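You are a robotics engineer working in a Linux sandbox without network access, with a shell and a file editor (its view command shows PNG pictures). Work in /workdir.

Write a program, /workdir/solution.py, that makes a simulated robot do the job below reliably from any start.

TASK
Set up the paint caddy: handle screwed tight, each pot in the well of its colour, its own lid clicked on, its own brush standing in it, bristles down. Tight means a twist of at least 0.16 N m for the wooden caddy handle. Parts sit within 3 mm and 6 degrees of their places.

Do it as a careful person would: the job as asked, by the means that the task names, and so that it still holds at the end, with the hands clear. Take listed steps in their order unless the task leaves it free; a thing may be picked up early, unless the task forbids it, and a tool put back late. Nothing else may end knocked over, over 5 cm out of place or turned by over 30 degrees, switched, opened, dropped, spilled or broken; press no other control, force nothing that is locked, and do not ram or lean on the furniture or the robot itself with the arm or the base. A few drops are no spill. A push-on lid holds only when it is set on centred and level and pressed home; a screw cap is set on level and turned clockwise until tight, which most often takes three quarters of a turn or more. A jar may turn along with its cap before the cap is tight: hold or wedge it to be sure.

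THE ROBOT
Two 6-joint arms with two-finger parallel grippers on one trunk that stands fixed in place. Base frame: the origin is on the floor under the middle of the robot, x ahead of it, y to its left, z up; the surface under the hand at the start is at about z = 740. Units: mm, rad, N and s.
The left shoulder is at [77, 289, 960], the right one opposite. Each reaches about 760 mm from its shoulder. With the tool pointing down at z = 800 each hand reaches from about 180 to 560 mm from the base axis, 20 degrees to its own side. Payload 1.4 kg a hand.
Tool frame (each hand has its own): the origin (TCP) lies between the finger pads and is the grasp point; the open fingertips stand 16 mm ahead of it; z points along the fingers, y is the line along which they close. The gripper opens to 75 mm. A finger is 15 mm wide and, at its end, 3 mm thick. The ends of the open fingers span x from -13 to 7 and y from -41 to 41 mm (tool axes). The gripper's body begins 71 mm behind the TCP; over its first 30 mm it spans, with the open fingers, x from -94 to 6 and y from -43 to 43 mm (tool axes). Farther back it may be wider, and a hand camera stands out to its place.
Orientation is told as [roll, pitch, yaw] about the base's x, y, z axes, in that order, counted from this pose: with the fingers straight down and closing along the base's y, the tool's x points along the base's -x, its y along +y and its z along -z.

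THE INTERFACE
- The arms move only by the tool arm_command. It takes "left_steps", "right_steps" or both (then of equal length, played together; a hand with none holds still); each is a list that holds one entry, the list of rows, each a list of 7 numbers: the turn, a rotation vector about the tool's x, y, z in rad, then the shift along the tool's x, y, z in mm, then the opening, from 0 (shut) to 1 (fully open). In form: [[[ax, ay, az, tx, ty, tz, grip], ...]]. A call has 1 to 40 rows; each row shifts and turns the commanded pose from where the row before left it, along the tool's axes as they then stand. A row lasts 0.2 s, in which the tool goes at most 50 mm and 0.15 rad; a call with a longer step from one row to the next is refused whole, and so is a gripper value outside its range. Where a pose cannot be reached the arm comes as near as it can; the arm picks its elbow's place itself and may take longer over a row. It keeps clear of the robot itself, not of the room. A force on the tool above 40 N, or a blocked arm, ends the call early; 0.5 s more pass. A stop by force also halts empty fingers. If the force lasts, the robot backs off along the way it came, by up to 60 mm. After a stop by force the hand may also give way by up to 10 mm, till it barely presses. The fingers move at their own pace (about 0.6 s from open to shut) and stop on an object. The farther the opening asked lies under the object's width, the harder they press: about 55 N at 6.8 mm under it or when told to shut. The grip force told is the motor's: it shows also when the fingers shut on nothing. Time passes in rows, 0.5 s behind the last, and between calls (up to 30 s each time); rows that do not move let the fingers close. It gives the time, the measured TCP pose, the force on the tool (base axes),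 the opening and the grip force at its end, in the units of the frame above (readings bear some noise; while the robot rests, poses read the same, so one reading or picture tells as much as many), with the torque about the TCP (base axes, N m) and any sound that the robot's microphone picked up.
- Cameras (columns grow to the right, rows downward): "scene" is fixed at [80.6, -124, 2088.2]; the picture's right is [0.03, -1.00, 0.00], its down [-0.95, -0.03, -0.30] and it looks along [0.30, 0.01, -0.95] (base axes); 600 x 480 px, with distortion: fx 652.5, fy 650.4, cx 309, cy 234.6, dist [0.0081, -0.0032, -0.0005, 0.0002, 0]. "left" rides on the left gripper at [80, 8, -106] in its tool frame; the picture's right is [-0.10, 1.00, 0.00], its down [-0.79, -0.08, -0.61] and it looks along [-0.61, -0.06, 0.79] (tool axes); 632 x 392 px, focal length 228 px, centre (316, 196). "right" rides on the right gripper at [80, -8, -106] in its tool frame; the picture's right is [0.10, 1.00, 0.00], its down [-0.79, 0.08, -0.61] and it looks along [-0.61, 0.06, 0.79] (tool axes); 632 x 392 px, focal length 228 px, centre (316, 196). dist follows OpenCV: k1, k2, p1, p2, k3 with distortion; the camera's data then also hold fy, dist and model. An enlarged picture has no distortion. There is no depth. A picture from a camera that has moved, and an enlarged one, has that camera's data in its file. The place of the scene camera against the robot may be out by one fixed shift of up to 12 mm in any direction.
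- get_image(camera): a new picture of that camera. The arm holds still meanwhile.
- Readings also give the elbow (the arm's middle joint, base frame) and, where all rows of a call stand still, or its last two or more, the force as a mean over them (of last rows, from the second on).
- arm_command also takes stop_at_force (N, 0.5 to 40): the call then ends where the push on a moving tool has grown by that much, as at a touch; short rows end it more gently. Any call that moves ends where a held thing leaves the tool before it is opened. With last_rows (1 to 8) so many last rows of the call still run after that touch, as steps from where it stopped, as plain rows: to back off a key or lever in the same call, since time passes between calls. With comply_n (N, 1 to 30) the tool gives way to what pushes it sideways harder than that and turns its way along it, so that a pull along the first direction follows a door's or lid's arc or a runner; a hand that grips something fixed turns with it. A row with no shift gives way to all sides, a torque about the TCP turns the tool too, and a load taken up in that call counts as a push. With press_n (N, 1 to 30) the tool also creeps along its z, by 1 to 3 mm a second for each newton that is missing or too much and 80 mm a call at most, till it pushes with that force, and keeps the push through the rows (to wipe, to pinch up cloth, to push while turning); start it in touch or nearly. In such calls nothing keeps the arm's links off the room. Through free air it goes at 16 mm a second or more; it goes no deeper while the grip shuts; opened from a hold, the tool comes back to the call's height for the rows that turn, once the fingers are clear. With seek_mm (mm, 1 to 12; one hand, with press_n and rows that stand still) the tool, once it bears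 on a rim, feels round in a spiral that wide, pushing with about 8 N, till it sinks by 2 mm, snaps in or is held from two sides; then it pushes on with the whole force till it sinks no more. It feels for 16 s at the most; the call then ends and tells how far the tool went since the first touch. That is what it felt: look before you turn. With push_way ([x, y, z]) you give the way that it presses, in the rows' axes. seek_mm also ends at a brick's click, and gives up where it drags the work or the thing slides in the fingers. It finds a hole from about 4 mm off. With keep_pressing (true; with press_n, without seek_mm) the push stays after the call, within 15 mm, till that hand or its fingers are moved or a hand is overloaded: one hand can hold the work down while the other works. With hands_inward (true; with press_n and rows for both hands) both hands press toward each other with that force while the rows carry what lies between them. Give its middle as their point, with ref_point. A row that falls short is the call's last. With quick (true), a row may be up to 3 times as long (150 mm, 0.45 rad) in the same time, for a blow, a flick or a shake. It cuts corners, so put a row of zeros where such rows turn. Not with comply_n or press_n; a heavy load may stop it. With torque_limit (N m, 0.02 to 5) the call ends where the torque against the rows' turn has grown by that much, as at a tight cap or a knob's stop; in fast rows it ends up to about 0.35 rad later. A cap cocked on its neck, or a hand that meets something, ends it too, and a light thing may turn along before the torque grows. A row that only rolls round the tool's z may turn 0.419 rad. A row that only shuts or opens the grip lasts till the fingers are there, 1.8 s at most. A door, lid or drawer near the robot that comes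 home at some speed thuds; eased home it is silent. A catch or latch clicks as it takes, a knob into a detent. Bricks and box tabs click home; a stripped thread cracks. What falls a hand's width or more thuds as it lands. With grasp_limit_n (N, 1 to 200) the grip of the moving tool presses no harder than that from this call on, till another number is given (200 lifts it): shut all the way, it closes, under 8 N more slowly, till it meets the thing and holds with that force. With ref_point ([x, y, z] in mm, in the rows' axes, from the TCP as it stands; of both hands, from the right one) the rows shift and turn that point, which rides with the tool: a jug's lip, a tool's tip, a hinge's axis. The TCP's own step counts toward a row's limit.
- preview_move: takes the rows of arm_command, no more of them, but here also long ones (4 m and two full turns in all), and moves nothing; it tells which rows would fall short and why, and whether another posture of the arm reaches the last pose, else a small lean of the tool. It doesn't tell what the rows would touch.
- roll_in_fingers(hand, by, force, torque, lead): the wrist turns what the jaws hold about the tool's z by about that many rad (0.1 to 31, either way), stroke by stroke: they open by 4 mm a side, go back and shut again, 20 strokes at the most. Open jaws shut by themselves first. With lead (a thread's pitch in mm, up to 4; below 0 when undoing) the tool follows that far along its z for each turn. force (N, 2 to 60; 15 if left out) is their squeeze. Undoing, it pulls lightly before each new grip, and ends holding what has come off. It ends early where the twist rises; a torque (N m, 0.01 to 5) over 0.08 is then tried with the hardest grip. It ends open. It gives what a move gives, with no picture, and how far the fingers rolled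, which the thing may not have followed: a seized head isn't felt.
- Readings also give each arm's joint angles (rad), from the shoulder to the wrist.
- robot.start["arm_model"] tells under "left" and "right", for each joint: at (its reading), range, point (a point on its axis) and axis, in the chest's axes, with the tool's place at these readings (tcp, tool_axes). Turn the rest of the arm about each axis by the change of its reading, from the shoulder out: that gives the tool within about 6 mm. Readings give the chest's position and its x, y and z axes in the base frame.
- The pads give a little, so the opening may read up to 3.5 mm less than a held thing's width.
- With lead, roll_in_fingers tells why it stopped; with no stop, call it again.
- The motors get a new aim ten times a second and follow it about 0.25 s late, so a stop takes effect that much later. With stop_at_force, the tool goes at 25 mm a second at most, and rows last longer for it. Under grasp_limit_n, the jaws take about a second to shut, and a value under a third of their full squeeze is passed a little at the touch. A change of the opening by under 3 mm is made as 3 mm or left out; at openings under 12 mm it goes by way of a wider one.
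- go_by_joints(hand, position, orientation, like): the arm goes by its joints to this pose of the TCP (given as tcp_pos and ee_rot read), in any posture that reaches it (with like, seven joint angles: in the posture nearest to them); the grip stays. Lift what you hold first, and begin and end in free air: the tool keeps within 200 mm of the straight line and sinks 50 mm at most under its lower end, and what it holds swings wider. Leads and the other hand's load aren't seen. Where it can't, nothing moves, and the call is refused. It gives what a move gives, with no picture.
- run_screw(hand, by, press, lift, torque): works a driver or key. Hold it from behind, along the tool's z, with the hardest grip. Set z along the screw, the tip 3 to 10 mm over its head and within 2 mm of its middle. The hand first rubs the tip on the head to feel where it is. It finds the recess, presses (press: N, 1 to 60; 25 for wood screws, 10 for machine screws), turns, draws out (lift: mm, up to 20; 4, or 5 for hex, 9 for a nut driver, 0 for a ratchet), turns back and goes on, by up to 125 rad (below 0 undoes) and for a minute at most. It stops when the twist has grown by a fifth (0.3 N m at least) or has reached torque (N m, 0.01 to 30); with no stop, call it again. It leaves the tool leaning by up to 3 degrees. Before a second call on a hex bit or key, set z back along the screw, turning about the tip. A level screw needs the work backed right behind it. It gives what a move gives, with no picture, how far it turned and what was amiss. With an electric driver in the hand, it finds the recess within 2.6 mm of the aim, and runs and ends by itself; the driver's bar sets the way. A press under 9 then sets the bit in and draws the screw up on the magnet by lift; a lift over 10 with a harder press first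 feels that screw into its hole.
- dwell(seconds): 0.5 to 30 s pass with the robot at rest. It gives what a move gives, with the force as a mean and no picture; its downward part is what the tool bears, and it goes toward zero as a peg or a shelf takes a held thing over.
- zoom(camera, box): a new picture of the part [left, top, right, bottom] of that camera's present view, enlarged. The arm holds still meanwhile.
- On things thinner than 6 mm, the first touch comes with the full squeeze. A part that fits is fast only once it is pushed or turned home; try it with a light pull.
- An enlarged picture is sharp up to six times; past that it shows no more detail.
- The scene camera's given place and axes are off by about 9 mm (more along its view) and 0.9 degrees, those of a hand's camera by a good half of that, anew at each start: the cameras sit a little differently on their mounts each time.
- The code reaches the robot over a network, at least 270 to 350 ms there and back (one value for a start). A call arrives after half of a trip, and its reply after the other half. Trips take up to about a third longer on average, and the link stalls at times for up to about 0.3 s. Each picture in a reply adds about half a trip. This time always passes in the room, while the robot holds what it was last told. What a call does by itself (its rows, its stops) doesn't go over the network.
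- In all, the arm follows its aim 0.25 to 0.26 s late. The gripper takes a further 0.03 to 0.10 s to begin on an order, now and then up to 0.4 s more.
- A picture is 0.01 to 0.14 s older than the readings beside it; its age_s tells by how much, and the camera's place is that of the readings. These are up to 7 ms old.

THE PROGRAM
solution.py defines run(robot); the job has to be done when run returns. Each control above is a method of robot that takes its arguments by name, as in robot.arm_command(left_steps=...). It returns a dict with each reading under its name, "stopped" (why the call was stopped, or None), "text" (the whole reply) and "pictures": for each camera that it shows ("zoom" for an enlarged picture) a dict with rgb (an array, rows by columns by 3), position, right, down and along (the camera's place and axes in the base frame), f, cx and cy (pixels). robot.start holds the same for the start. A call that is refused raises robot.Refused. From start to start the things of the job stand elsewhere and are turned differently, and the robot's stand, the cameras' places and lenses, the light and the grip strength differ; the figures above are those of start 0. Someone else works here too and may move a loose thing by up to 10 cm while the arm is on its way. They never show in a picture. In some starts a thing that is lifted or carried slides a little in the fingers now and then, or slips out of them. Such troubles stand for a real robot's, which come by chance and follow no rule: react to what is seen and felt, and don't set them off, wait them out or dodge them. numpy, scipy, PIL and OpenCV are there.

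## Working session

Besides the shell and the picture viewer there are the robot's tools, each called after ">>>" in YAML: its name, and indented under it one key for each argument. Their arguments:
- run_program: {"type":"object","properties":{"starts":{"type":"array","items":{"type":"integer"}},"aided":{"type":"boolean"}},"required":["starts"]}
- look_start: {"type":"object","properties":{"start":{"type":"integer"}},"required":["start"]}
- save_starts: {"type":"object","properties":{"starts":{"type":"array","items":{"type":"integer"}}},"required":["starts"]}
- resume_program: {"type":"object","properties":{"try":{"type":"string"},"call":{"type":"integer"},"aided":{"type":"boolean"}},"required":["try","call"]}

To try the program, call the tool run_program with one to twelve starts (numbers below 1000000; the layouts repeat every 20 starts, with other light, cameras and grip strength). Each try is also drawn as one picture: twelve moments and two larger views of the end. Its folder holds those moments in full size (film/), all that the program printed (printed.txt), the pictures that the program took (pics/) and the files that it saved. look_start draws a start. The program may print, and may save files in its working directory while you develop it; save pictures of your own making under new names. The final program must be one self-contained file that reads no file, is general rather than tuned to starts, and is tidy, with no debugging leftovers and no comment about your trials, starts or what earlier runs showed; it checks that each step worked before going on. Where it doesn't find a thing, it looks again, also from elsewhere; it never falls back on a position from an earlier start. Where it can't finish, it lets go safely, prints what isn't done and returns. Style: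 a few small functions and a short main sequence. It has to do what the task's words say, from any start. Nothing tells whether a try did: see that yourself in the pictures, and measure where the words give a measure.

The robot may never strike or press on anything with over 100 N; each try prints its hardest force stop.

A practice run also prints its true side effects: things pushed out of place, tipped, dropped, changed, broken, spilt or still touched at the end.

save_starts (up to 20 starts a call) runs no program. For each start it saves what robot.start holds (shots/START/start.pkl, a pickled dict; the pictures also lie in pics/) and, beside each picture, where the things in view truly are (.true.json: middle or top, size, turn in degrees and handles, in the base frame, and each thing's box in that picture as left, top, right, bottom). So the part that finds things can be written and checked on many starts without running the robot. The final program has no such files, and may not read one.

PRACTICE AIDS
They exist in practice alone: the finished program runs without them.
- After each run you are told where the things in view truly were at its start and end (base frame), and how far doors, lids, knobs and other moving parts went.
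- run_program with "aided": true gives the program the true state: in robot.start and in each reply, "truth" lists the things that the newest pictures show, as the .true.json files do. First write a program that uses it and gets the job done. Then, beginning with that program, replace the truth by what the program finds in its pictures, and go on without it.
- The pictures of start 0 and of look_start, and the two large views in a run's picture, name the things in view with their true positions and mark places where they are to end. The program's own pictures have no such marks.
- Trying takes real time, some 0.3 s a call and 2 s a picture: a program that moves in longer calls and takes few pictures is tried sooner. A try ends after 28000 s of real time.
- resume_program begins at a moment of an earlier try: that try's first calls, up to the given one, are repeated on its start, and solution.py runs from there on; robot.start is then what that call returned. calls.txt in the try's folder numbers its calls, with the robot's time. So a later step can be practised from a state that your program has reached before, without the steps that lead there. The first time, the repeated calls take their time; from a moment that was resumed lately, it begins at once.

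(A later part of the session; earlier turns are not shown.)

```bash
cd /workdir; cat src/p2_vision.py src/p3_things.py
```

```text
# ---------------------------------------------------------------- seeing

TINTS = {"red": (1, 14, 0.45, 1.2), "yellow": (50, 11, 0.55, 1.2),      # hue, its spread,
         "green": (123, 35, 0.28, 1.2), "blue": (222, 30, 0.35, 1.2),   # saturation from, to
         "pale": (42, 12, 0.17, 0.45), "brown": (28, 9, 0.3, 0.62)}


def ramp(x, width):
    return np.clip(x / width + 0.5, 0, 1)


def sample(image, pixels):
    pixels = pixels.astype(np.float32)
    return cv2.remap(image, pixels[..., 0], pixels[..., 1], cv2.INTER_LINEAR)


class View:
    """A picture with its camera's pose. Pixels that are not free are hidden by the hand."""

    def __init__(self, picture, T, white=None):
        rgb = picture["rgb"].astype(np.float32)
        if white is None:
            top, bottom = rgb.max(2), rgb.min(2)
            grey = (bottom > 0.7 * top) & (top < 250)
            white = np.median(rgb[grey & (top >= np.percentile(top[grey], 50))], 0)
        self.T, self.white = T, white
        self.f = np.array([picture["f"], picture.get("fy", picture["f"])])
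        self.centre = np.array([picture["cx"], picture["cy"]]) - 0.5
        self.light = cv2.GaussianBlur((rgb / white) ** 2.2, (0, 0), 0.6)
        self.hsv = cv2.cvtColor(cv2.GaussianBlur(rgb / white, (0, 0), 0.6), cv2.COLOR_RGB2HSV)
        self.free = np.ones(rgb.shape[:2], np.float32)
        self.maps = {}
        self.rgb = picture["rgb"]  # DEV

    def map(self, tint):
        """How much each pixel looks like this tint, from 0 to 1."""
        if tint not in self.maps:
            hue, spread, low, high = TINTS[tint]
            H, S, V = np.moveaxis(self.hsv, 2, 0)
            lit = ramp(V - 0.6, 0.3) if tint == "pale" else ramp(V - 0.1, 0.08)
            self.maps[tint] = (ramp(spread - abs((H - hue + 180) % 360 - 180), spread * 0.4)
                               * ramp(S - low, 0.1) * ramp(high - S, 0.1) * lit)
        return self.maps[tint]

    def pixels(self, points):
        v = (points - self.T[:3, 3]) @ self.T[:3, :3]
        u = v[..., :2] / np.maximum(v[..., 2:], 1) * self.f + self.centre
        return np.where(v[..., 2:] > 1, np.clip(u, -2e4, 2e4), -2e4)

    def rays(self, pixels):
        u = (np.asarray(pixels, float) - self.centre) / self.f
        return unit(np.concatenate([u, np.ones_like(u[..., :1])], -1) @ self.T[:3, :3].T)

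    def on_level(self, pixels, z):
        rays = self.rays(pixels)
        return self.T[:3, 3] + rays * (z - self.T[2, 3]) / np.minimum(rays[..., 2:], -1e-3)

    def scale(self, point):
        """Pixels per mm at this point."""
        return self.f[0] / max((point - self.T[:3, 3]) @ self.T[:3, 2], 30)

    def cover(self, hulls, margin=0):
        """The pixels that these convex sets of points take up."""
        mask = np.zeros(self.free.shape, np.uint8)
        for points in hulls:
            u = self.pixels(points)
            u = u[u[:, 0] > -2e4]
            if len(u) > 2:
                cv2.fillConvexPoly(mask, cv2.convexHull(np.int32(u * 8)), 1, shift=3)
        return cv2.dilate(mask, np.ones((2 * int(margin) + 1,) * 2, np.uint8)) > 0

    def edges(self, tints, points, tangents, normals, reach, fine):
        """Look across a predicted outline for where its tint ends or, if fine, for any edge."""
        u, inner = self.pixels(points), self.pixels(points - 2.5 * normals)
        across = unit(self.pixels(points + tangents) - u)[:, ::-1] * [1, -1]
        across *= np.sign(((u - inner) * across).sum(1))[:, None]
        offsets = np.arange(-reach - 4, reach + 4.1, 0.5)
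        spots = np.concatenate([u[:, None] + across[:, None] * offsets[:, None], inner[:, None]], 1)
        inside = np.zeros(spots.shape[:2])
        for tint in set(tints):
            inside[tints == tint] = sample(self.map(tint), spots[tints == tint])
        anchor, inside, spots = inside[:, -1:], uniform_filter1d(inside[:, :-1], 5, axis=1), spots[:, :-1]
        light = sample(self.light, spots)
        contrast = norm(np.gradient(light, axis=1), axis=2)
        sharp = contrast / (uniform_filter1d(norm(light, axis=2), 9, axis=1) + 0.05)
        free = uniform_filter1d(sample(self.free, spots), 11, axis=1) > 0.99
        drop = np.clip(np.roll(inside, 4, 1) - np.roll(inside, -4, 1), 0, 1)
        if fine:
            drop = np.maximum(drop, 0.6 * anchor * ramp(sharp - 0.035, 0.03))
        drop *= free * (abs(offsets) <= reach)
        row = np.arange(len(u))
        best = np.argmax(drop * sharp ** 0.5 * np.exp(-0.5 * (offsets / reach) ** 2), 1).clip(4, len(offsets) - 5)
        found = drop[row, best] > 0.3
        best += np.argmax(contrast[row[:, None], best[:, None] + np.arange(-2, 3)], 1) - 2
        a, b, c = (contrast[row, best + k] for k in (-1, 0, 1))
        offset = offsets[best] + np.clip((c - a) / np.maximum(2 * b - a - c, 1e-6), -2, 2) / 4
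        return u + across * offset[:, None], across, found, free[:, len(offsets) // 2]


def unhidden(points, eye, others):
    """Which points can be seen from eye past the other things."""
    steps = np.r_[2:20:2, 20:200:5]
    sights = points[:, None] + unit(eye - points)[:, None] * steps[:, None]
    clear = np.ones(len(points), bool)
    for other in others:
        if other.distance(sights[::8, ::3]).min() < 40:
            clear &= (other.distance(sights) > np.minimum(0.15 * steps - 1, 1)).all(1)
    return clear


class Fit:
    """A thing's pose, refined until its outline lies on the edges in the views.

    spread is how far the guess may be off along and about the thing's own axes.
    """

    def __init__(self, thing, views, guess, spread, reach=8.0, others=()):
        spread, x = np.maximum(spread, 1e-6), np.zeros(6)
        others = [other for other in others if other is not thing]
        for stage, share in enumerate((1, 0.7, 0.5, 0.3, 0.15, 0.08, 0)):
            T, seen, self.visible = nudged(guess, x), [], 0
            for view in views:
                outline = thing.outline(apply(inv(T), view.T[:3, 3]))
                clear = unhidden(apply(T, outline[1]), view.T[:3, 3], others)
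                if not clear.any():
                    continue
                tints, points, tangents, normals = (column[clear] for column in outline)
                span = np.clip(reach * share * view.scale(T[:3, 3]), 3, 60)
                u, across, found, free = view.edges(tints, apply(T, points), tangents @ T[:3, :3].T,
                                                    normals @ T[:3, :3].T, span, stage > 3)
                seen.append((view, points[found], u[found], across[found], max(span / 4, 0.7)))
                self.visible += free.sum()

            def misses(x):
                T = nudged(guess, x)
                return np.concatenate([[]] + [((view.pixels(apply(T, points)) - u) * across).sum(1) / width
                                              for view, points, u, across, width in seen])

            for _ in range(3):
                miss, J = jacobian(misses, x, [1e-2] * 3 + [1e-4] * 3)
                weighted = J.T / (1 + miss ** 2) ** 1.5
                self.covariance = inv(weighted @ J + np.diag(spread ** -2.0))
                x = x - self.covariance @ (weighted @ miss + x / spread ** 2)
        self.pose = nudged(guess, x)
        self.count = int((abs(misses(x)) < 2).sum())
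        self.share = self.count / max(self.visible, 1)
        self.seen, self.miss = seen, misses(x)  # DEV

    def good(self, count=25, share=0.6):
        return self.count >= count and self.share >= share


# ---------------------------------------------------------------- the things

PROFILES = {"pot": [(0, 23.2), (1, 24), (62, 24)],                      # height, radius
            "lid": [(0, 27.3), (0.6, 27.8), (19.6, 27.8), (22, 25.7)],
            "brush": [(0, 4), (41, 5.8), (92, 5.8), (108, 7.3), (136, 7.3), (148.5, 5)],
            "handle": [(0, 15), (18, 15), (27, 10), (73, 10), (80.5, 17), (96, 18), (100, 17.7), (109, 13)]}


def box_distance(T, low, high, points):
    p = apply(inv(T), points)
    return np.maximum(low - p, p - high).max(-1)


class Part:
    """A pot, lid, brush or handle. Its frame lies in its foot, z along it."""

    def __init__(self, kind, tint):
        self.kind, self.tint, self.name = kind, tint, f"{tint} {kind}"
        self.profile = np.array(PROFILES[kind], float)
        self.length = self.profile[-1, 0]
        self.pose = None

    def radius(self, z):
        return np.interp(z, *self.profile.T)

    def depth(self, p):
        """Distance from the surface for points in its own frame, below 0 inside."""
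        return np.maximum(np.hypot(p[..., 0], p[..., 1]) - self.radius(p[..., 2]),
                          abs(p[..., 2] - self.length / 2) - self.length / 2)

    def distance(self, points):
        return self.depth(apply(inv(self.pose), points))

    def hull(self, T=None):
        ring = ellipse(0, 0, 1, 1, 12)[0]
        return apply(self.pose if T is None else T, np.vstack([ring * r + UP * z for z, r in self.profile]))

    def outline(self, eye):
        """Points of the silhouette seen from eye, with their tangents and outward normals."""
        sides = np.diff(self.profile, axis=0)
        faces = np.vstack([[-1, 0], unit(sides)[:, ::-1] * [-1, 1], [1, 0]])      # normals: up, out
        ring, rows = ellipse(0, 0, 1, 1, 64)[0], []
        for (z, r), below, above in zip(self.profile, faces, faces[1:]):
            points, normals = ring * r + UP * z, [ring * out + UP * up for up, out in (below, above)]
            edge = np.prod([((eye - points) * n).sum(1) for n in normals], 0) < 0
            rows += list(zip(points[edge], np.cross(ring, UP)[edge], unit(sum(normals))[edge]))[::1 if r > 9 else 3]
        for (z, r), side, (up, out) in zip(self.profile, sides, faces[1:]):
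            cos = (out * r - up * (eye[2] - z)) / (out * np.hypot(*eye[:2]))
            for turn in [np.arccos(cos), -np.arccos(cos)] if abs(cos) < 1 else []:
                way = about(2, np.arctan2(eye[1], eye[0]) + turn)[:, 0]
                along = way * side[1] + UP * side[0]
                rows += [(way * r + UP * z + along * share, unit(along), way * out + UP * up)
                         for share in np.arange(1.5, norm(side) - 1, 2.5) / norm(side)]
        points, tangents, normals = (np.array(column) for column in zip(*rows))
        sights = (points + normals)[:, None] + unit(eye - points)[:, None] * np.arange(-120, 120, 3.0)[:, None]
        keep = (self.depth(sights).min(1) > 0) & (points[:, 2] > (43 if self.kind == "brush" else -1))
        return np.array([self.tint] * keep.sum()), points[keep], tangents[keep], normals[keep]


class Box:
    """A wooden box. Its frame lies in the middle of its top, x along it."""
    pose = None

    def depth(self, p):
        return np.maximum((abs(p[..., :2]) - self.HALF).max(-1), abs(p[..., 2] + self.HEIGHT / 2) - self.HEIGHT / 2)

    def distance(self, points):
        return self.depth(apply(inv(self.pose), points))

    def hull(self, T=None):
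        corners = np.array(list(product((-1, 1), (-1, 1), (-1, 0)))) * [*self.HALF, self.HEIGHT]
        return apply(self.pose if T is None else T, corners)


class Block(Box):
    """The block that the brushes come in."""
    HALF, HEIGHT = np.array([95.0, 28.0]), 48.0
    kind, tint, name = "block", "brown", "brush block"

    def outline(self, eye):
        half, middle, axes, rows = np.r_[self.HALF, self.HEIGHT / 2], -UP * self.HEIGHT / 2, np.eye(3), []
        for k, signs in product(range(3), product((-1, 1), repeat=2)):
            faces = np.delete(axes, k, 0) * np.array(signs)[:, None]
            edge = middle + faces.sum(0) * half
            if np.prod(faces @ (eye - edge)) < 0:
                rows += [(edge + axes[k] * t, axes[k], unit(faces.sum(0))) for t in np.arange(5 - half[k], half[k] - 4, 4)]
        return (np.array([self.tint] * len(rows)), *(np.array(column) for column in zip(*rows)))


def ellipse(x, y, a, b, n):
    t = np.linspace(0, 2 * np.pi, n, endpoint=False)
    return np.c_[x + a * np.cos(t), y + b * np.sin(t), 0 * t], unit(np.c_[b * np.cos(t), a * np.sin(t), 0 * t])


class Caddy(Box):
    HALF, HEIGHT, ROW = np.array([175.6, 45.7]), 32.0, 6.05
    WELLS = dict(zip(COLOURS, (-137.0, -62.0, 62.0, 137.0)))
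    SEATS = {"handle": 0.0, "pot": -24.0, "lid": 28.0, "brush": -21.0}
    kind, name = "caddy", "caddy"

    def place(self, part):
        """Where this part belongs."""
        return self.pose @ pose(p=[self.WELLS.get(part.tint, 0), self.ROW, self.SEATS[part.kind]])

    def outline(self, eye):
        parts = []
        for colour, x in self.WELLS.items():
            points, normals = ellipse(x, self.ROW, 26.45, 26.45, 32)
            parts += [("pale", points, -normals), (colour, *ellipse(x, -33.35, 19.65, 8.95, 20))]
        for sign in (1, -1):
            for axis, n in ((0, 10), (1, 40)):
                points, normals = np.zeros((2, n, 3))
                points[:, axis], normals[:, axis] = sign * self.HALF[axis], sign
                points[:, 1 - axis] = np.linspace(-1, 1, n) * (self.HALF[1 - axis] - 9)
                parts.append(("pale", points, normals))
        tints = np.concatenate([[tint] * len(points) for tint, points, _ in parts])
        points, normals = (np.vstack([part[k] for part in parts]) for k in (1, 2))
        return tints, points, np.cross(normals, UP), normals

    def search(self, view, middle, span, yaws, scales=(1,)):
        """The pose near middle at which the caddy's top best matches the view, seen from above."""
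        cell, half = 4.0, 48
        xs, ys = (middle[k] + np.arange(-span[k] - cell * half, span[k] + cell * half + 1, cell) for k in (0, 1))
        u = view.pixels(np.stack(np.meshgrid(xs, ys, [TABLE + self.HEIGHT]), -1)[:, :, 0])
        code = {"pale": (1, 0, 0), "red": (0, 1, 0), "green": (0, -1, 0), "yellow": (0, 0, 1), "blue": (0, 0, -1)}
        plan = sum(sample(view.map(tint) * view.free, u)[..., None] * np.float32(c) for tint, c in code.items())
        plan = cv2.GaussianBlur(plan, (0, 0), 1)
        grid = np.stack(np.meshgrid(*[np.arange(-half, half + 1) * cell] * 2), -1)
        best = (-np.inf, None)
        for yaw in yaws:
            for scale in scales:
                local = grid @ about(2, yaw)[:2, :2] / scale
                stencil = np.zeros(grid.shape[:2] + (3,), np.float32)
                stencil[(abs(local) < self.HALF + 12).all(-1), 0] = -1
                stencil[(abs(local) < self.HALF).all(-1), 0] = 1
                for colour, x in self.WELLS.items():
                    stencil[norm(local - [x, self.ROW], axis=-1) < 26, 0] = -1
                    stencil[norm((local - [x, -33]) / [20, 9], axis=-1) < 1] = 5 * np.array(code[colour])
                _, score, _, (i, j) = cv2.minMaxLoc(cv2.matchTemplate(plan, stencil, cv2.TM_CCORR) / scale ** 2)
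                if score > best[0]:
                    best = score, pose(about(2, yaw), [xs[i + half], ys[j + half], TABLE + self.HEIGHT])
        return best[1]


def levelled(T):
    """The pose nearest to T in which the caddy stands on the table."""
    return pose(about(2, np.arctan2(T[1, 0], T[0, 0])), [T[0, 3], T[1, 3], TABLE + Caddy.HEIGHT])
```

```bash
cd /workdir; cat src/p4_world.py src/p5_cal.py src/p5_survey.py
```

```text
# ---------------------------------------------------------------- keeping clear

# Along a finger: z, the x of its far edge, its thickness.
FINGER = [(16.5, -7, 3), (0, -20, 7), (-20, -38, 14), (-35, -55, 21), (-52, -93, 30), (-68, -94, 30)]


def hand_hulls(opening):
    """The hand as convex sets of points in the tool frame."""
    finger = np.array([[x, opening / 2 + y, z] for z, far, thick in FINGER for x in (7.5, far) for y in (0, thick)])
    body = np.array([[x, y, z] for x in (-94, 8) for y in (-45, 45) for z in (-66, -170)])
    return [finger[k:k + 8] * [1, sign, 1] for k in range(0, 20, 4) for sign in (1, -1)] + [body]


def hand_balls(side, opening):
    """The hand as balls (x, y, z, radius) in the tool frame."""
    balls = []
    for z in np.arange(16.5, -69, -8.5):
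        far, thick = (np.interp(-z, [-row[0] for row in FINGER], [row[k] for row in FINGER]) for k in (1, 2))
        balls += [[x, sign * (opening / 2 + y), z, 1] for x in np.linspace(7, far, int((7 - far) / 18) + 2)
                  for y in (0, thick) for sign in (1, -1)]
    balls += [[x, y, -80, 14] for x in np.linspace(-84, -2, 6) for y in np.linspace(-35, 35, 5)]
    balls += [[-44, 0, z, 34] for z in (-110, -140, -170)] + [[x, 0, -117, 10] for x in range(0, 80, 15)]
    return np.array(balls + [[89, 9 * SIDES[side], -118, 25]])


def arm_balls(arm, q):
    """Middles and radii of balls that cover the wrist and the forearm."""
    _, points, axes = frames(arm.side, q)
    elbow, joint, wrist = (points[..., k, :] for k in (2, 3, 4))
    out = axes[..., 4, :] * SIDES[arm.side]
    return np.stack([wrist + out * 40, wrist + out * 80, joint, (2 * joint + elbow) / 3], -2), [42, 42, 50, 45]


class World:
    """What is known of the table."""

    def __init__(self, arms):
        self.arms = arms
        self.caddy, self.block = Caddy(), Block()
        self.handle = Part("handle", "brown")
        self.pots, self.lids, self.brushes = ([Part(kind, c) for c in COLOURS] for kind in ("pot", "lid", "brush"))
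        self.parts = [self.handle, *self.pots, *self.lids, *self.brushes]
        self.spots = []            # where things have stood: table is under them, the leaflet behind them
        self.seated = []           # the parts that are in their places
        self.surveyed = False
        self.active = None         # the arm that moved last

    def set_caddy(self, T):
        self.caddy.pose = T
        for part in self.seated:
            part.pose = self.caddy.place(part)

    def things(self):
        return [thing for thing in (self.caddy, self.block, *self.parts) if thing.pose is not None]

    def clearance(self, points, radii, skip=()):
        """The least gap that each set of balls leaves to the things around."""
        gaps = [box_distance(np.eye(4), [-200, -450, 0], [155, 450, 895], points)]
        if self.surveyed:
            ys, spots = np.arange(-900, 900, 20), np.array(self.spots)
            back = (spots[:, 0] + 50 - np.maximum(abs(ys[:, None] - spots[:, 1]) - 40, 0)).max(1)
            back = np.interp(points[..., 1], ys, np.maximum(back, 590))
            gaps.append(back + 0.36 * (points[..., 2] - TABLE) - points[..., 0])
        else:
            gaps.append(points[..., 2] - 895)
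        low, high = points.reshape(-1, 3).min(0), points.reshape(-1, 3).max(0)
        for thing in self.things():
            if thing not in skip:
                middle = thing.pose[:3, 3]
                if norm(middle - np.clip(middle, low, high)) < (240 if thing is self.caddy else 170):
                    gaps.append(thing.distance(points))
        return (np.min(gaps, 0) - radii).min(-1)

    def gap(self, arm, T, opening, skip=()):
        """The least gap around the arm at each of these tool poses; below 0 where it is too low."""
        balls = hand_balls(arm.side, opening)
        middles, radii = arm_balls(arm, arm.joints(T))
        points, radii = np.concatenate([apply(T, balls[:, :3]), middles], -2), np.r_[balls[:, 3], radii]
        low = (points[..., 2] - radii).min(-1) - TABLE - 2
        return np.where(low < 0, low, self.clearance(points, radii, skip))


# ---------------------------------------------------------------- looking and calibrating

def look(arm, points=None):
    """A view from the hand's camera, enlarged on these points if any are given."""
    if points is None:
        picture = arm.robot.get_image(camera=arm.side)["pictures"][arm.side]
    else:
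        u = arm.lens.pixels(apply(inv(arm.tool @ arm.eye), points))
        size = np.array(arm.lens.free.shape[::-1])
        low, high = np.clip(u.min(0), 0, size), np.clip(u.max(0), 0, size)
        half = (size - 0.01) * np.clip(((high - low) / size).max(), 0.2, 1) / 2
        middle = np.clip((low + high) / 2, half, size - half)
        box = np.r_[middle - half, middle + half].tolist()
        picture = arm.robot.zoom(camera=arm.side, box=box)["pictures"]["zoom"]
    q = inverse(arm.side, camera_pose(picture) @ inv(arm.mount)) + arm.slack
    view = View(picture, arm.at(q) @ arm.eye, None if points is None else arm.white)
    view.q, view.tool, arm.white = q, arm.at(q), view.white
    if arm.load:
        arm.load.pose = view.tool @ arm.held
    view.free[view.cover([apply(view.tool, h) for h in hand_hulls(arm.width)], arm.doubt * view.f[0] / 130)] = 0
    return view


def fan(arm):
    """Poses high over the arm's half of the table, from which its camera sweeps it."""
    s = SIDES[arm.side]
    return [tool_pose([x, y * s, 980], yaw * s, tilt) for x, y, yaw, tilt in
            ((280, 450, 0.3, 0), (400, 520, 0.6, 0.3), (490, 400, 0, 0.5), (400, 300, 0, 0.15),
             (490, 100, -0.2, 0.5), (380, 100, -0.3, 0.15), (280, 100, -0.4, 0))]


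def parking(arm):
    s = SIDES[arm.side]
    return tool_pose([240, 500 * s, 1040], 0.7 * s, 0.3)


def spot_caddy(world, view, anywhere):
    """Search a view for the caddy, near its last place or anywhere, and fit it freely."""
    caddy = world.caddy
    if anywhere:
        guess = caddy.search(view, (480, view.T[1, 3]), (220, 420), np.radians(np.arange(0, 360, 8)), (0.92, 1.08))
    else:
        yaws = np.arctan2(caddy.pose[1, 0], caddy.pose[0, 0]) + np.linspace(-0.2, 0.2, 7)
        guess = caddy.search(view, caddy.pose[:3, 3], (110, 110), yaws, (0.88, 1, 1.14))
    return Fit(caddy, [view], guess, [30] * 3 + [0.1] * 3, 20)


def find_caddy(world, arm):
    for T in np.roll(fan(arm), -3, 0):
        arm.swing(T)
        view = look(arm)
        fit = spot_caddy(world, view, True)
        shot(view, 'find: %d %.2f' % (fit.count, fit.share), [fit], [(world.caddy, fit.pose)])  # DEV
        if fit.good(130, 0.75):
            world.caddy.pose = levelled(fit.pose)
            return
    if world.caddy.pose is None:
        raise Trouble("the caddy is not to be seen")


def solve_errors(arm, sightings, caddy, freedom):
    """Fit the arm's errors, and the caddy's place on the table as far as it is free, to the sightings.

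    A sighting holds joint readings, the caddy in the camera's frame and its covariance.
    """
    Q, seen, covariances = (np.array(column) for column in zip(*sightings))
    spread = np.r_[[0.03, 0.015, 0.015, 0.05, 0.05, 0.05], [7] * 3, [0.006] * 3, 0.2, [10, 10, 15], [0.015] * 2,
                   np.array([100, 100, 0.3]) * freedom]

    def placed(x):
        return nudged(caddy, [x[18], x[19], 0, 0, 0, x[20]])

    def misses(x, dq=0):
        return difference(seen, inv(arm.at(Q + dq, x[:18]) @ nudged(arm.mount, x[6:12])) @ placed(x))

    x = np.r_[arm.errors, 0, 0, 0]
    loose = np.stack([misses(x, dq) - misses(x) for dq in np.eye(6) * 0.001], -1)
    weights = inv(np.linalg.cholesky(2 * covariances + loose @ loose.swapaxes(1, 2)))
    for _ in range(4):
        miss, J = jacobian(lambda x: np.r_[(weights @ misses(x)[..., None]).ravel(), x / spread], x, spread * 1e-3)
        x = x - spread * np.linalg.lstsq(J * spread, miss, rcond=None)[0]
    arm.errors = x[:18]
    return placed(x), norm(miss[:-len(x)].reshape(-1, 6), axis=1)


def calibration_poses(arm, caddy, count):
    """Poses high over the table from which the caddy is in view, as unlike each other as can be."""
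    rng, n, aim = np.random.default_rng(0), 8000, caddy.pose[:3, 3]
    places = rng.uniform([220, aim[1] - 350, 940], [520, aim[1] + 350, 1020], (n, 3))
    T = tool_pose(places, rng.uniform(-2, 2, n), rng.uniform(-0.4, 0.9, n)) @ pose(about(0, rng.uniform(-0.5, 0.5, n)))
    T = T[(arm.room(T) > 0.08) & (T[:, 1, 3] * SIDES[arm.side] > -150)]
    corners = apply(caddy.pose, [[x, y, 0] for x in (-150, 0, 150) for y in (-45, 45)])
    u = arm.lens.pixels(apply(inv(T @ arm.eye), corners))
    inside = ((u > [30, 15]) & (u < [600, 150])).all(-1).sum(-1)
    eye = (T @ arm.eye)[:, :3, 3]
    keep = (inside >= 4) & (eye[:, 2] > 970) & (unit(eye - aim)[:, 2] > 0.45) & (eye[:, 0] > 170)
    T, q, near = T[keep], arm.joints(T[keep]), 1 - norm(eye[keep] - aim, axis=1) / 1000
    chosen = [int(np.argmax(near))]
    while len(chosen) < count:
        chosen.append(int(np.argmax(norm(q[:, None] - q[chosen], axis=2).min(1) * near)))
    return T[[chosen[0]] + sorted(chosen[1:], key=lambda i: q[i, 5])]


def sight_caddy(world, arm):
    """Look at the caddy from many poses, fitting the arm's errors on the way."""
    for attempt in range(3):
        if attempt or world.caddy.pose is None:
            find_caddy(world, arm)
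        sightings = []
        for T in calibration_poses(arm, world.caddy, 11):
            arm.swing(T)
            view = look(arm)
            fit = spot_caddy(world, view, False)
            shot(view, 'cal: %d %.2f' % (fit.count, fit.share), [fit], [(world.caddy, fit.pose)])  # DEV
            if fit.good(90, 0.75):
                sightings.append((view.q, inv(view.T) @ fit.pose, fit.covariance))
                world.caddy.pose, misses = solve_errors(arm, sightings, world.caddy.pose, 1)
        print('cal', arm.side, misses, world.caddy.pose[:2, 3], np.degrees(arm.errors[:6]), arm.errors[6:9], arm.errors[12:16], np.degrees(arm.errors[16:]))  # DEV
        if len(sightings) >= 6 and max(misses) < 5:
            arm.swing(parking(arm))
            return sightings, world.caddy.pose
    raise Trouble(f"the {arm.side} arm could not be calibrated")


def calibrate(world):
    """Calibrate both arms in one frame. The first makes sure that the caddy stayed where it was."""
    left, right = world.arms
    for arm in world.arms:
        arm.swing(parking(arm))
    for _ in range(3):
        (first, A), (second, B) = sight_caddy(world, left), sight_caddy(world, right)
        for arm, sightings in ((left, first), (right, second)):
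            world.caddy.pose, _ = solve_errors(arm, sightings, nudged(A, difference(A, B) / 2), 1e-4)
            arm.doubt = 1
        left.swing(calibration_poses(left, world.caddy, 1)[0])
        fit = spot_caddy(world, look(left), False)
        left.swing(parking(left))
        print('check', fit.count, fit.share, difference(world.caddy.pose, fit.pose))  # DEV
        if fit.good(90, 0.75) and norm(fit.pose[:2, 3] - world.caddy.pose[:2, 3]) < 6:
            return
    raise Trouble("the caddy does not keep still")


def make_arms(robot):
    arms = [Arm(robot, side) for side in SIDES]
    for arm in arms:
        arm.lens, arm.doubt = View(robot.start["pictures"][arm.side], np.eye(4)), 12
        arm.white = arm.lens.white
    return arms


# ---------------------------------------------------------------- finding things

CELL = 4.0
LEVELS = TABLE + np.array([7, 17, 37, 55, 90, 135])
GRID = np.stack(np.meshgrid(np.arange(100, 860, CELL), np.arange(-760, 860, CELL), LEVELS), -1)


def lying(part, middle, yaw):
    R = about(2, yaw) @ about(1, -np.pi / 2)
    return pose(R, [*middle[:2], TABLE + part.profile[:, 1].max()]) @ pose(p=-UP * part.length / 2)


def upright(T):
    return T[2, 2] > 0.9


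def rests(thing, fallen):
    """The poses in which a thing may rest over the origin of the table."""
    yaws = np.radians(np.arange(0, 360, 12))
    if thing.kind == "block":
        return pose(about(2, yaws / 2), UP * (TABLE + thing.HEIGHT))
    standing = [pose(p=UP * (TABLE + 8 * (thing.kind == "brush")))]
    return standing + [lying(thing, (0, 0), yaw) for yaw in yaws if fallen or thing.kind == "handle"]


def play(thing, T, across):
    """How far a resting thing may be off along and about its own axes."""
    if abs(T[2, 2]) > 0.9:
        return np.array([across, across, 1, 0.01, 0.01, 0.1 * isinstance(thing, Box)])
    level = 1 - abs(T[2, :3])
    return np.r_[1 + across * level, 0.15 - 0.12 * level[:2], 0]


def evidence(views, tint, known):
    """How much each point of the grid looks like this tint, in the views that show it."""
    total, weight = np.zeros((2, *GRID.shape[:3]))
    for view in views:
        free = view.free * ~view.cover([thing.hull() for thing in known], 1)
        u = view.pixels(GRID).reshape(len(GRID), -1, 2)
        seen = sample(free, u).reshape(total.shape) * (400 / norm(GRID - view.T[:3, 3], axis=-1)) ** 2
        total += seen * sample(view.map(tint), u).reshape(total.shape)
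        weight += seen
    return np.float32(total / (weight + 0.2))


def locate(thing, views, known, fallen=False):
    """The pose at which a thing best fills the evidence of its tint and fits the views, or None."""
    volume, half = evidence(views, thing.tint, known) ** 2, 28
    near = np.stack(np.meshgrid(*[np.arange(-half, half + 1) * CELL] * 2, LEVELS), -1)
    scores = []
    for T in rests(thing, fallen):
        depth = thing.depth(apply(inv(T), near))
        inside, around = depth < -1, (depth > 4) & (depth < 22)
        stencil = np.float32(inside / inside.sum() - around / around.sum())
        scores.append(sum(cv2.matchTemplate(volume[..., k], stencil[..., k], cv2.TM_CCORR) for k in range(len(LEVELS))))
    scores, fits = np.array(scores), []
    for _ in range(3):
        k, j, i = np.unravel_index(np.argmax(scores), scores.shape)
        if scores[k, j, i] < 0.15:
            break
        guess = shifted(rests(thing, fallen)[k], GRID[j + half, i + half, 0] * [1, 1, 0])
        nearest = sorted(views, key=lambda view: norm(view.T[:3, 3] - guess[:3, 3]))[:6]
        fits.append(Fit(thing, nearest, guess, play(thing, guess, 8), 10, known))
        fits[-1].score = scores[k, j, i]  # DEV
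        scores[:, max(j - 6, 0):j + 7, max(i - 6, 0):i + 7] = 0
    if not fits or not fits[0].good(30, 0.8): print('locate', thing.name, [(round(float(f.score), 2), f.count, round(float(f.share), 2)) for f in fits])  # DEV
    fits = [fit for fit in fits if fit.good(30, 0.6)]
    return max(fits, key=lambda fit: fit.count * fit.share).pose if fits else None


def park(world, arm):
    if norm(arm.tool[:3, 3] - parking(arm)[:3, 3]) > 20:
        travel(world, arm, parking(arm))


def sweep(world):
    """Views of the whole table from the hands that are empty."""
    views = []
    for arm in sorted(world.arms, key=lambda arm: arm is not world.active):
        park(world, arm)
    for arm in world.arms:
        if not arm.load:
            for T in fan(arm):
                travel(world, arm, T)
                views.append(look(arm))
            park(world, arm)
    return views


def survey(world):
    """Look over the table and find everything that is not in a hand."""
    world.surveyed = False
    views, caddy = sweep(world), world.caddy
    fit = Fit(caddy, views, levelled(caddy.pose), play(caddy, caddy.pose, 8), 10, world.seated)
    for view in sorted(views, key=lambda view: abs(view.T[1, 3] - caddy.pose[1, 3])):
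        if fit.good(150, 0.7):
            break
        guess = levelled(spot_caddy(world, view, True).pose)
        fit = Fit(caddy, views, guess, play(caddy, guess, 8), 10, world.seated)
    if not fit.good(150, 0.7):
        raise Trouble("the caddy is not to be seen")
    world.set_caddy(fit.pose)
    loads = [arm.load for arm in world.arms if arm.load]
    known = [caddy, *world.seated]
    for fallen in (False, True):
        for thing in (world.block, *world.brushes, *world.pots, *world.lids, world.handle):
            found = None if thing in known + loads else locate(thing, views, known, fallen)
            if found is not None:
                known.append(thing)
                world.spots += list(thing.hull(found)[:, :2].mean(0, keepdims=True))
            if found is not None or (thing not in known and not loads):
                thing.pose = found
    world.spots += list(apply(caddy.pose, list(product((-150, -50, 50, 150), (-40, 40), [0])))[:, :2])
    world.surveyed = True
    for t in world.things(): print('  found', t.name, t.hull().mean(0), round(t.pose[2, 2], 2), tru(t))  # DEV
```

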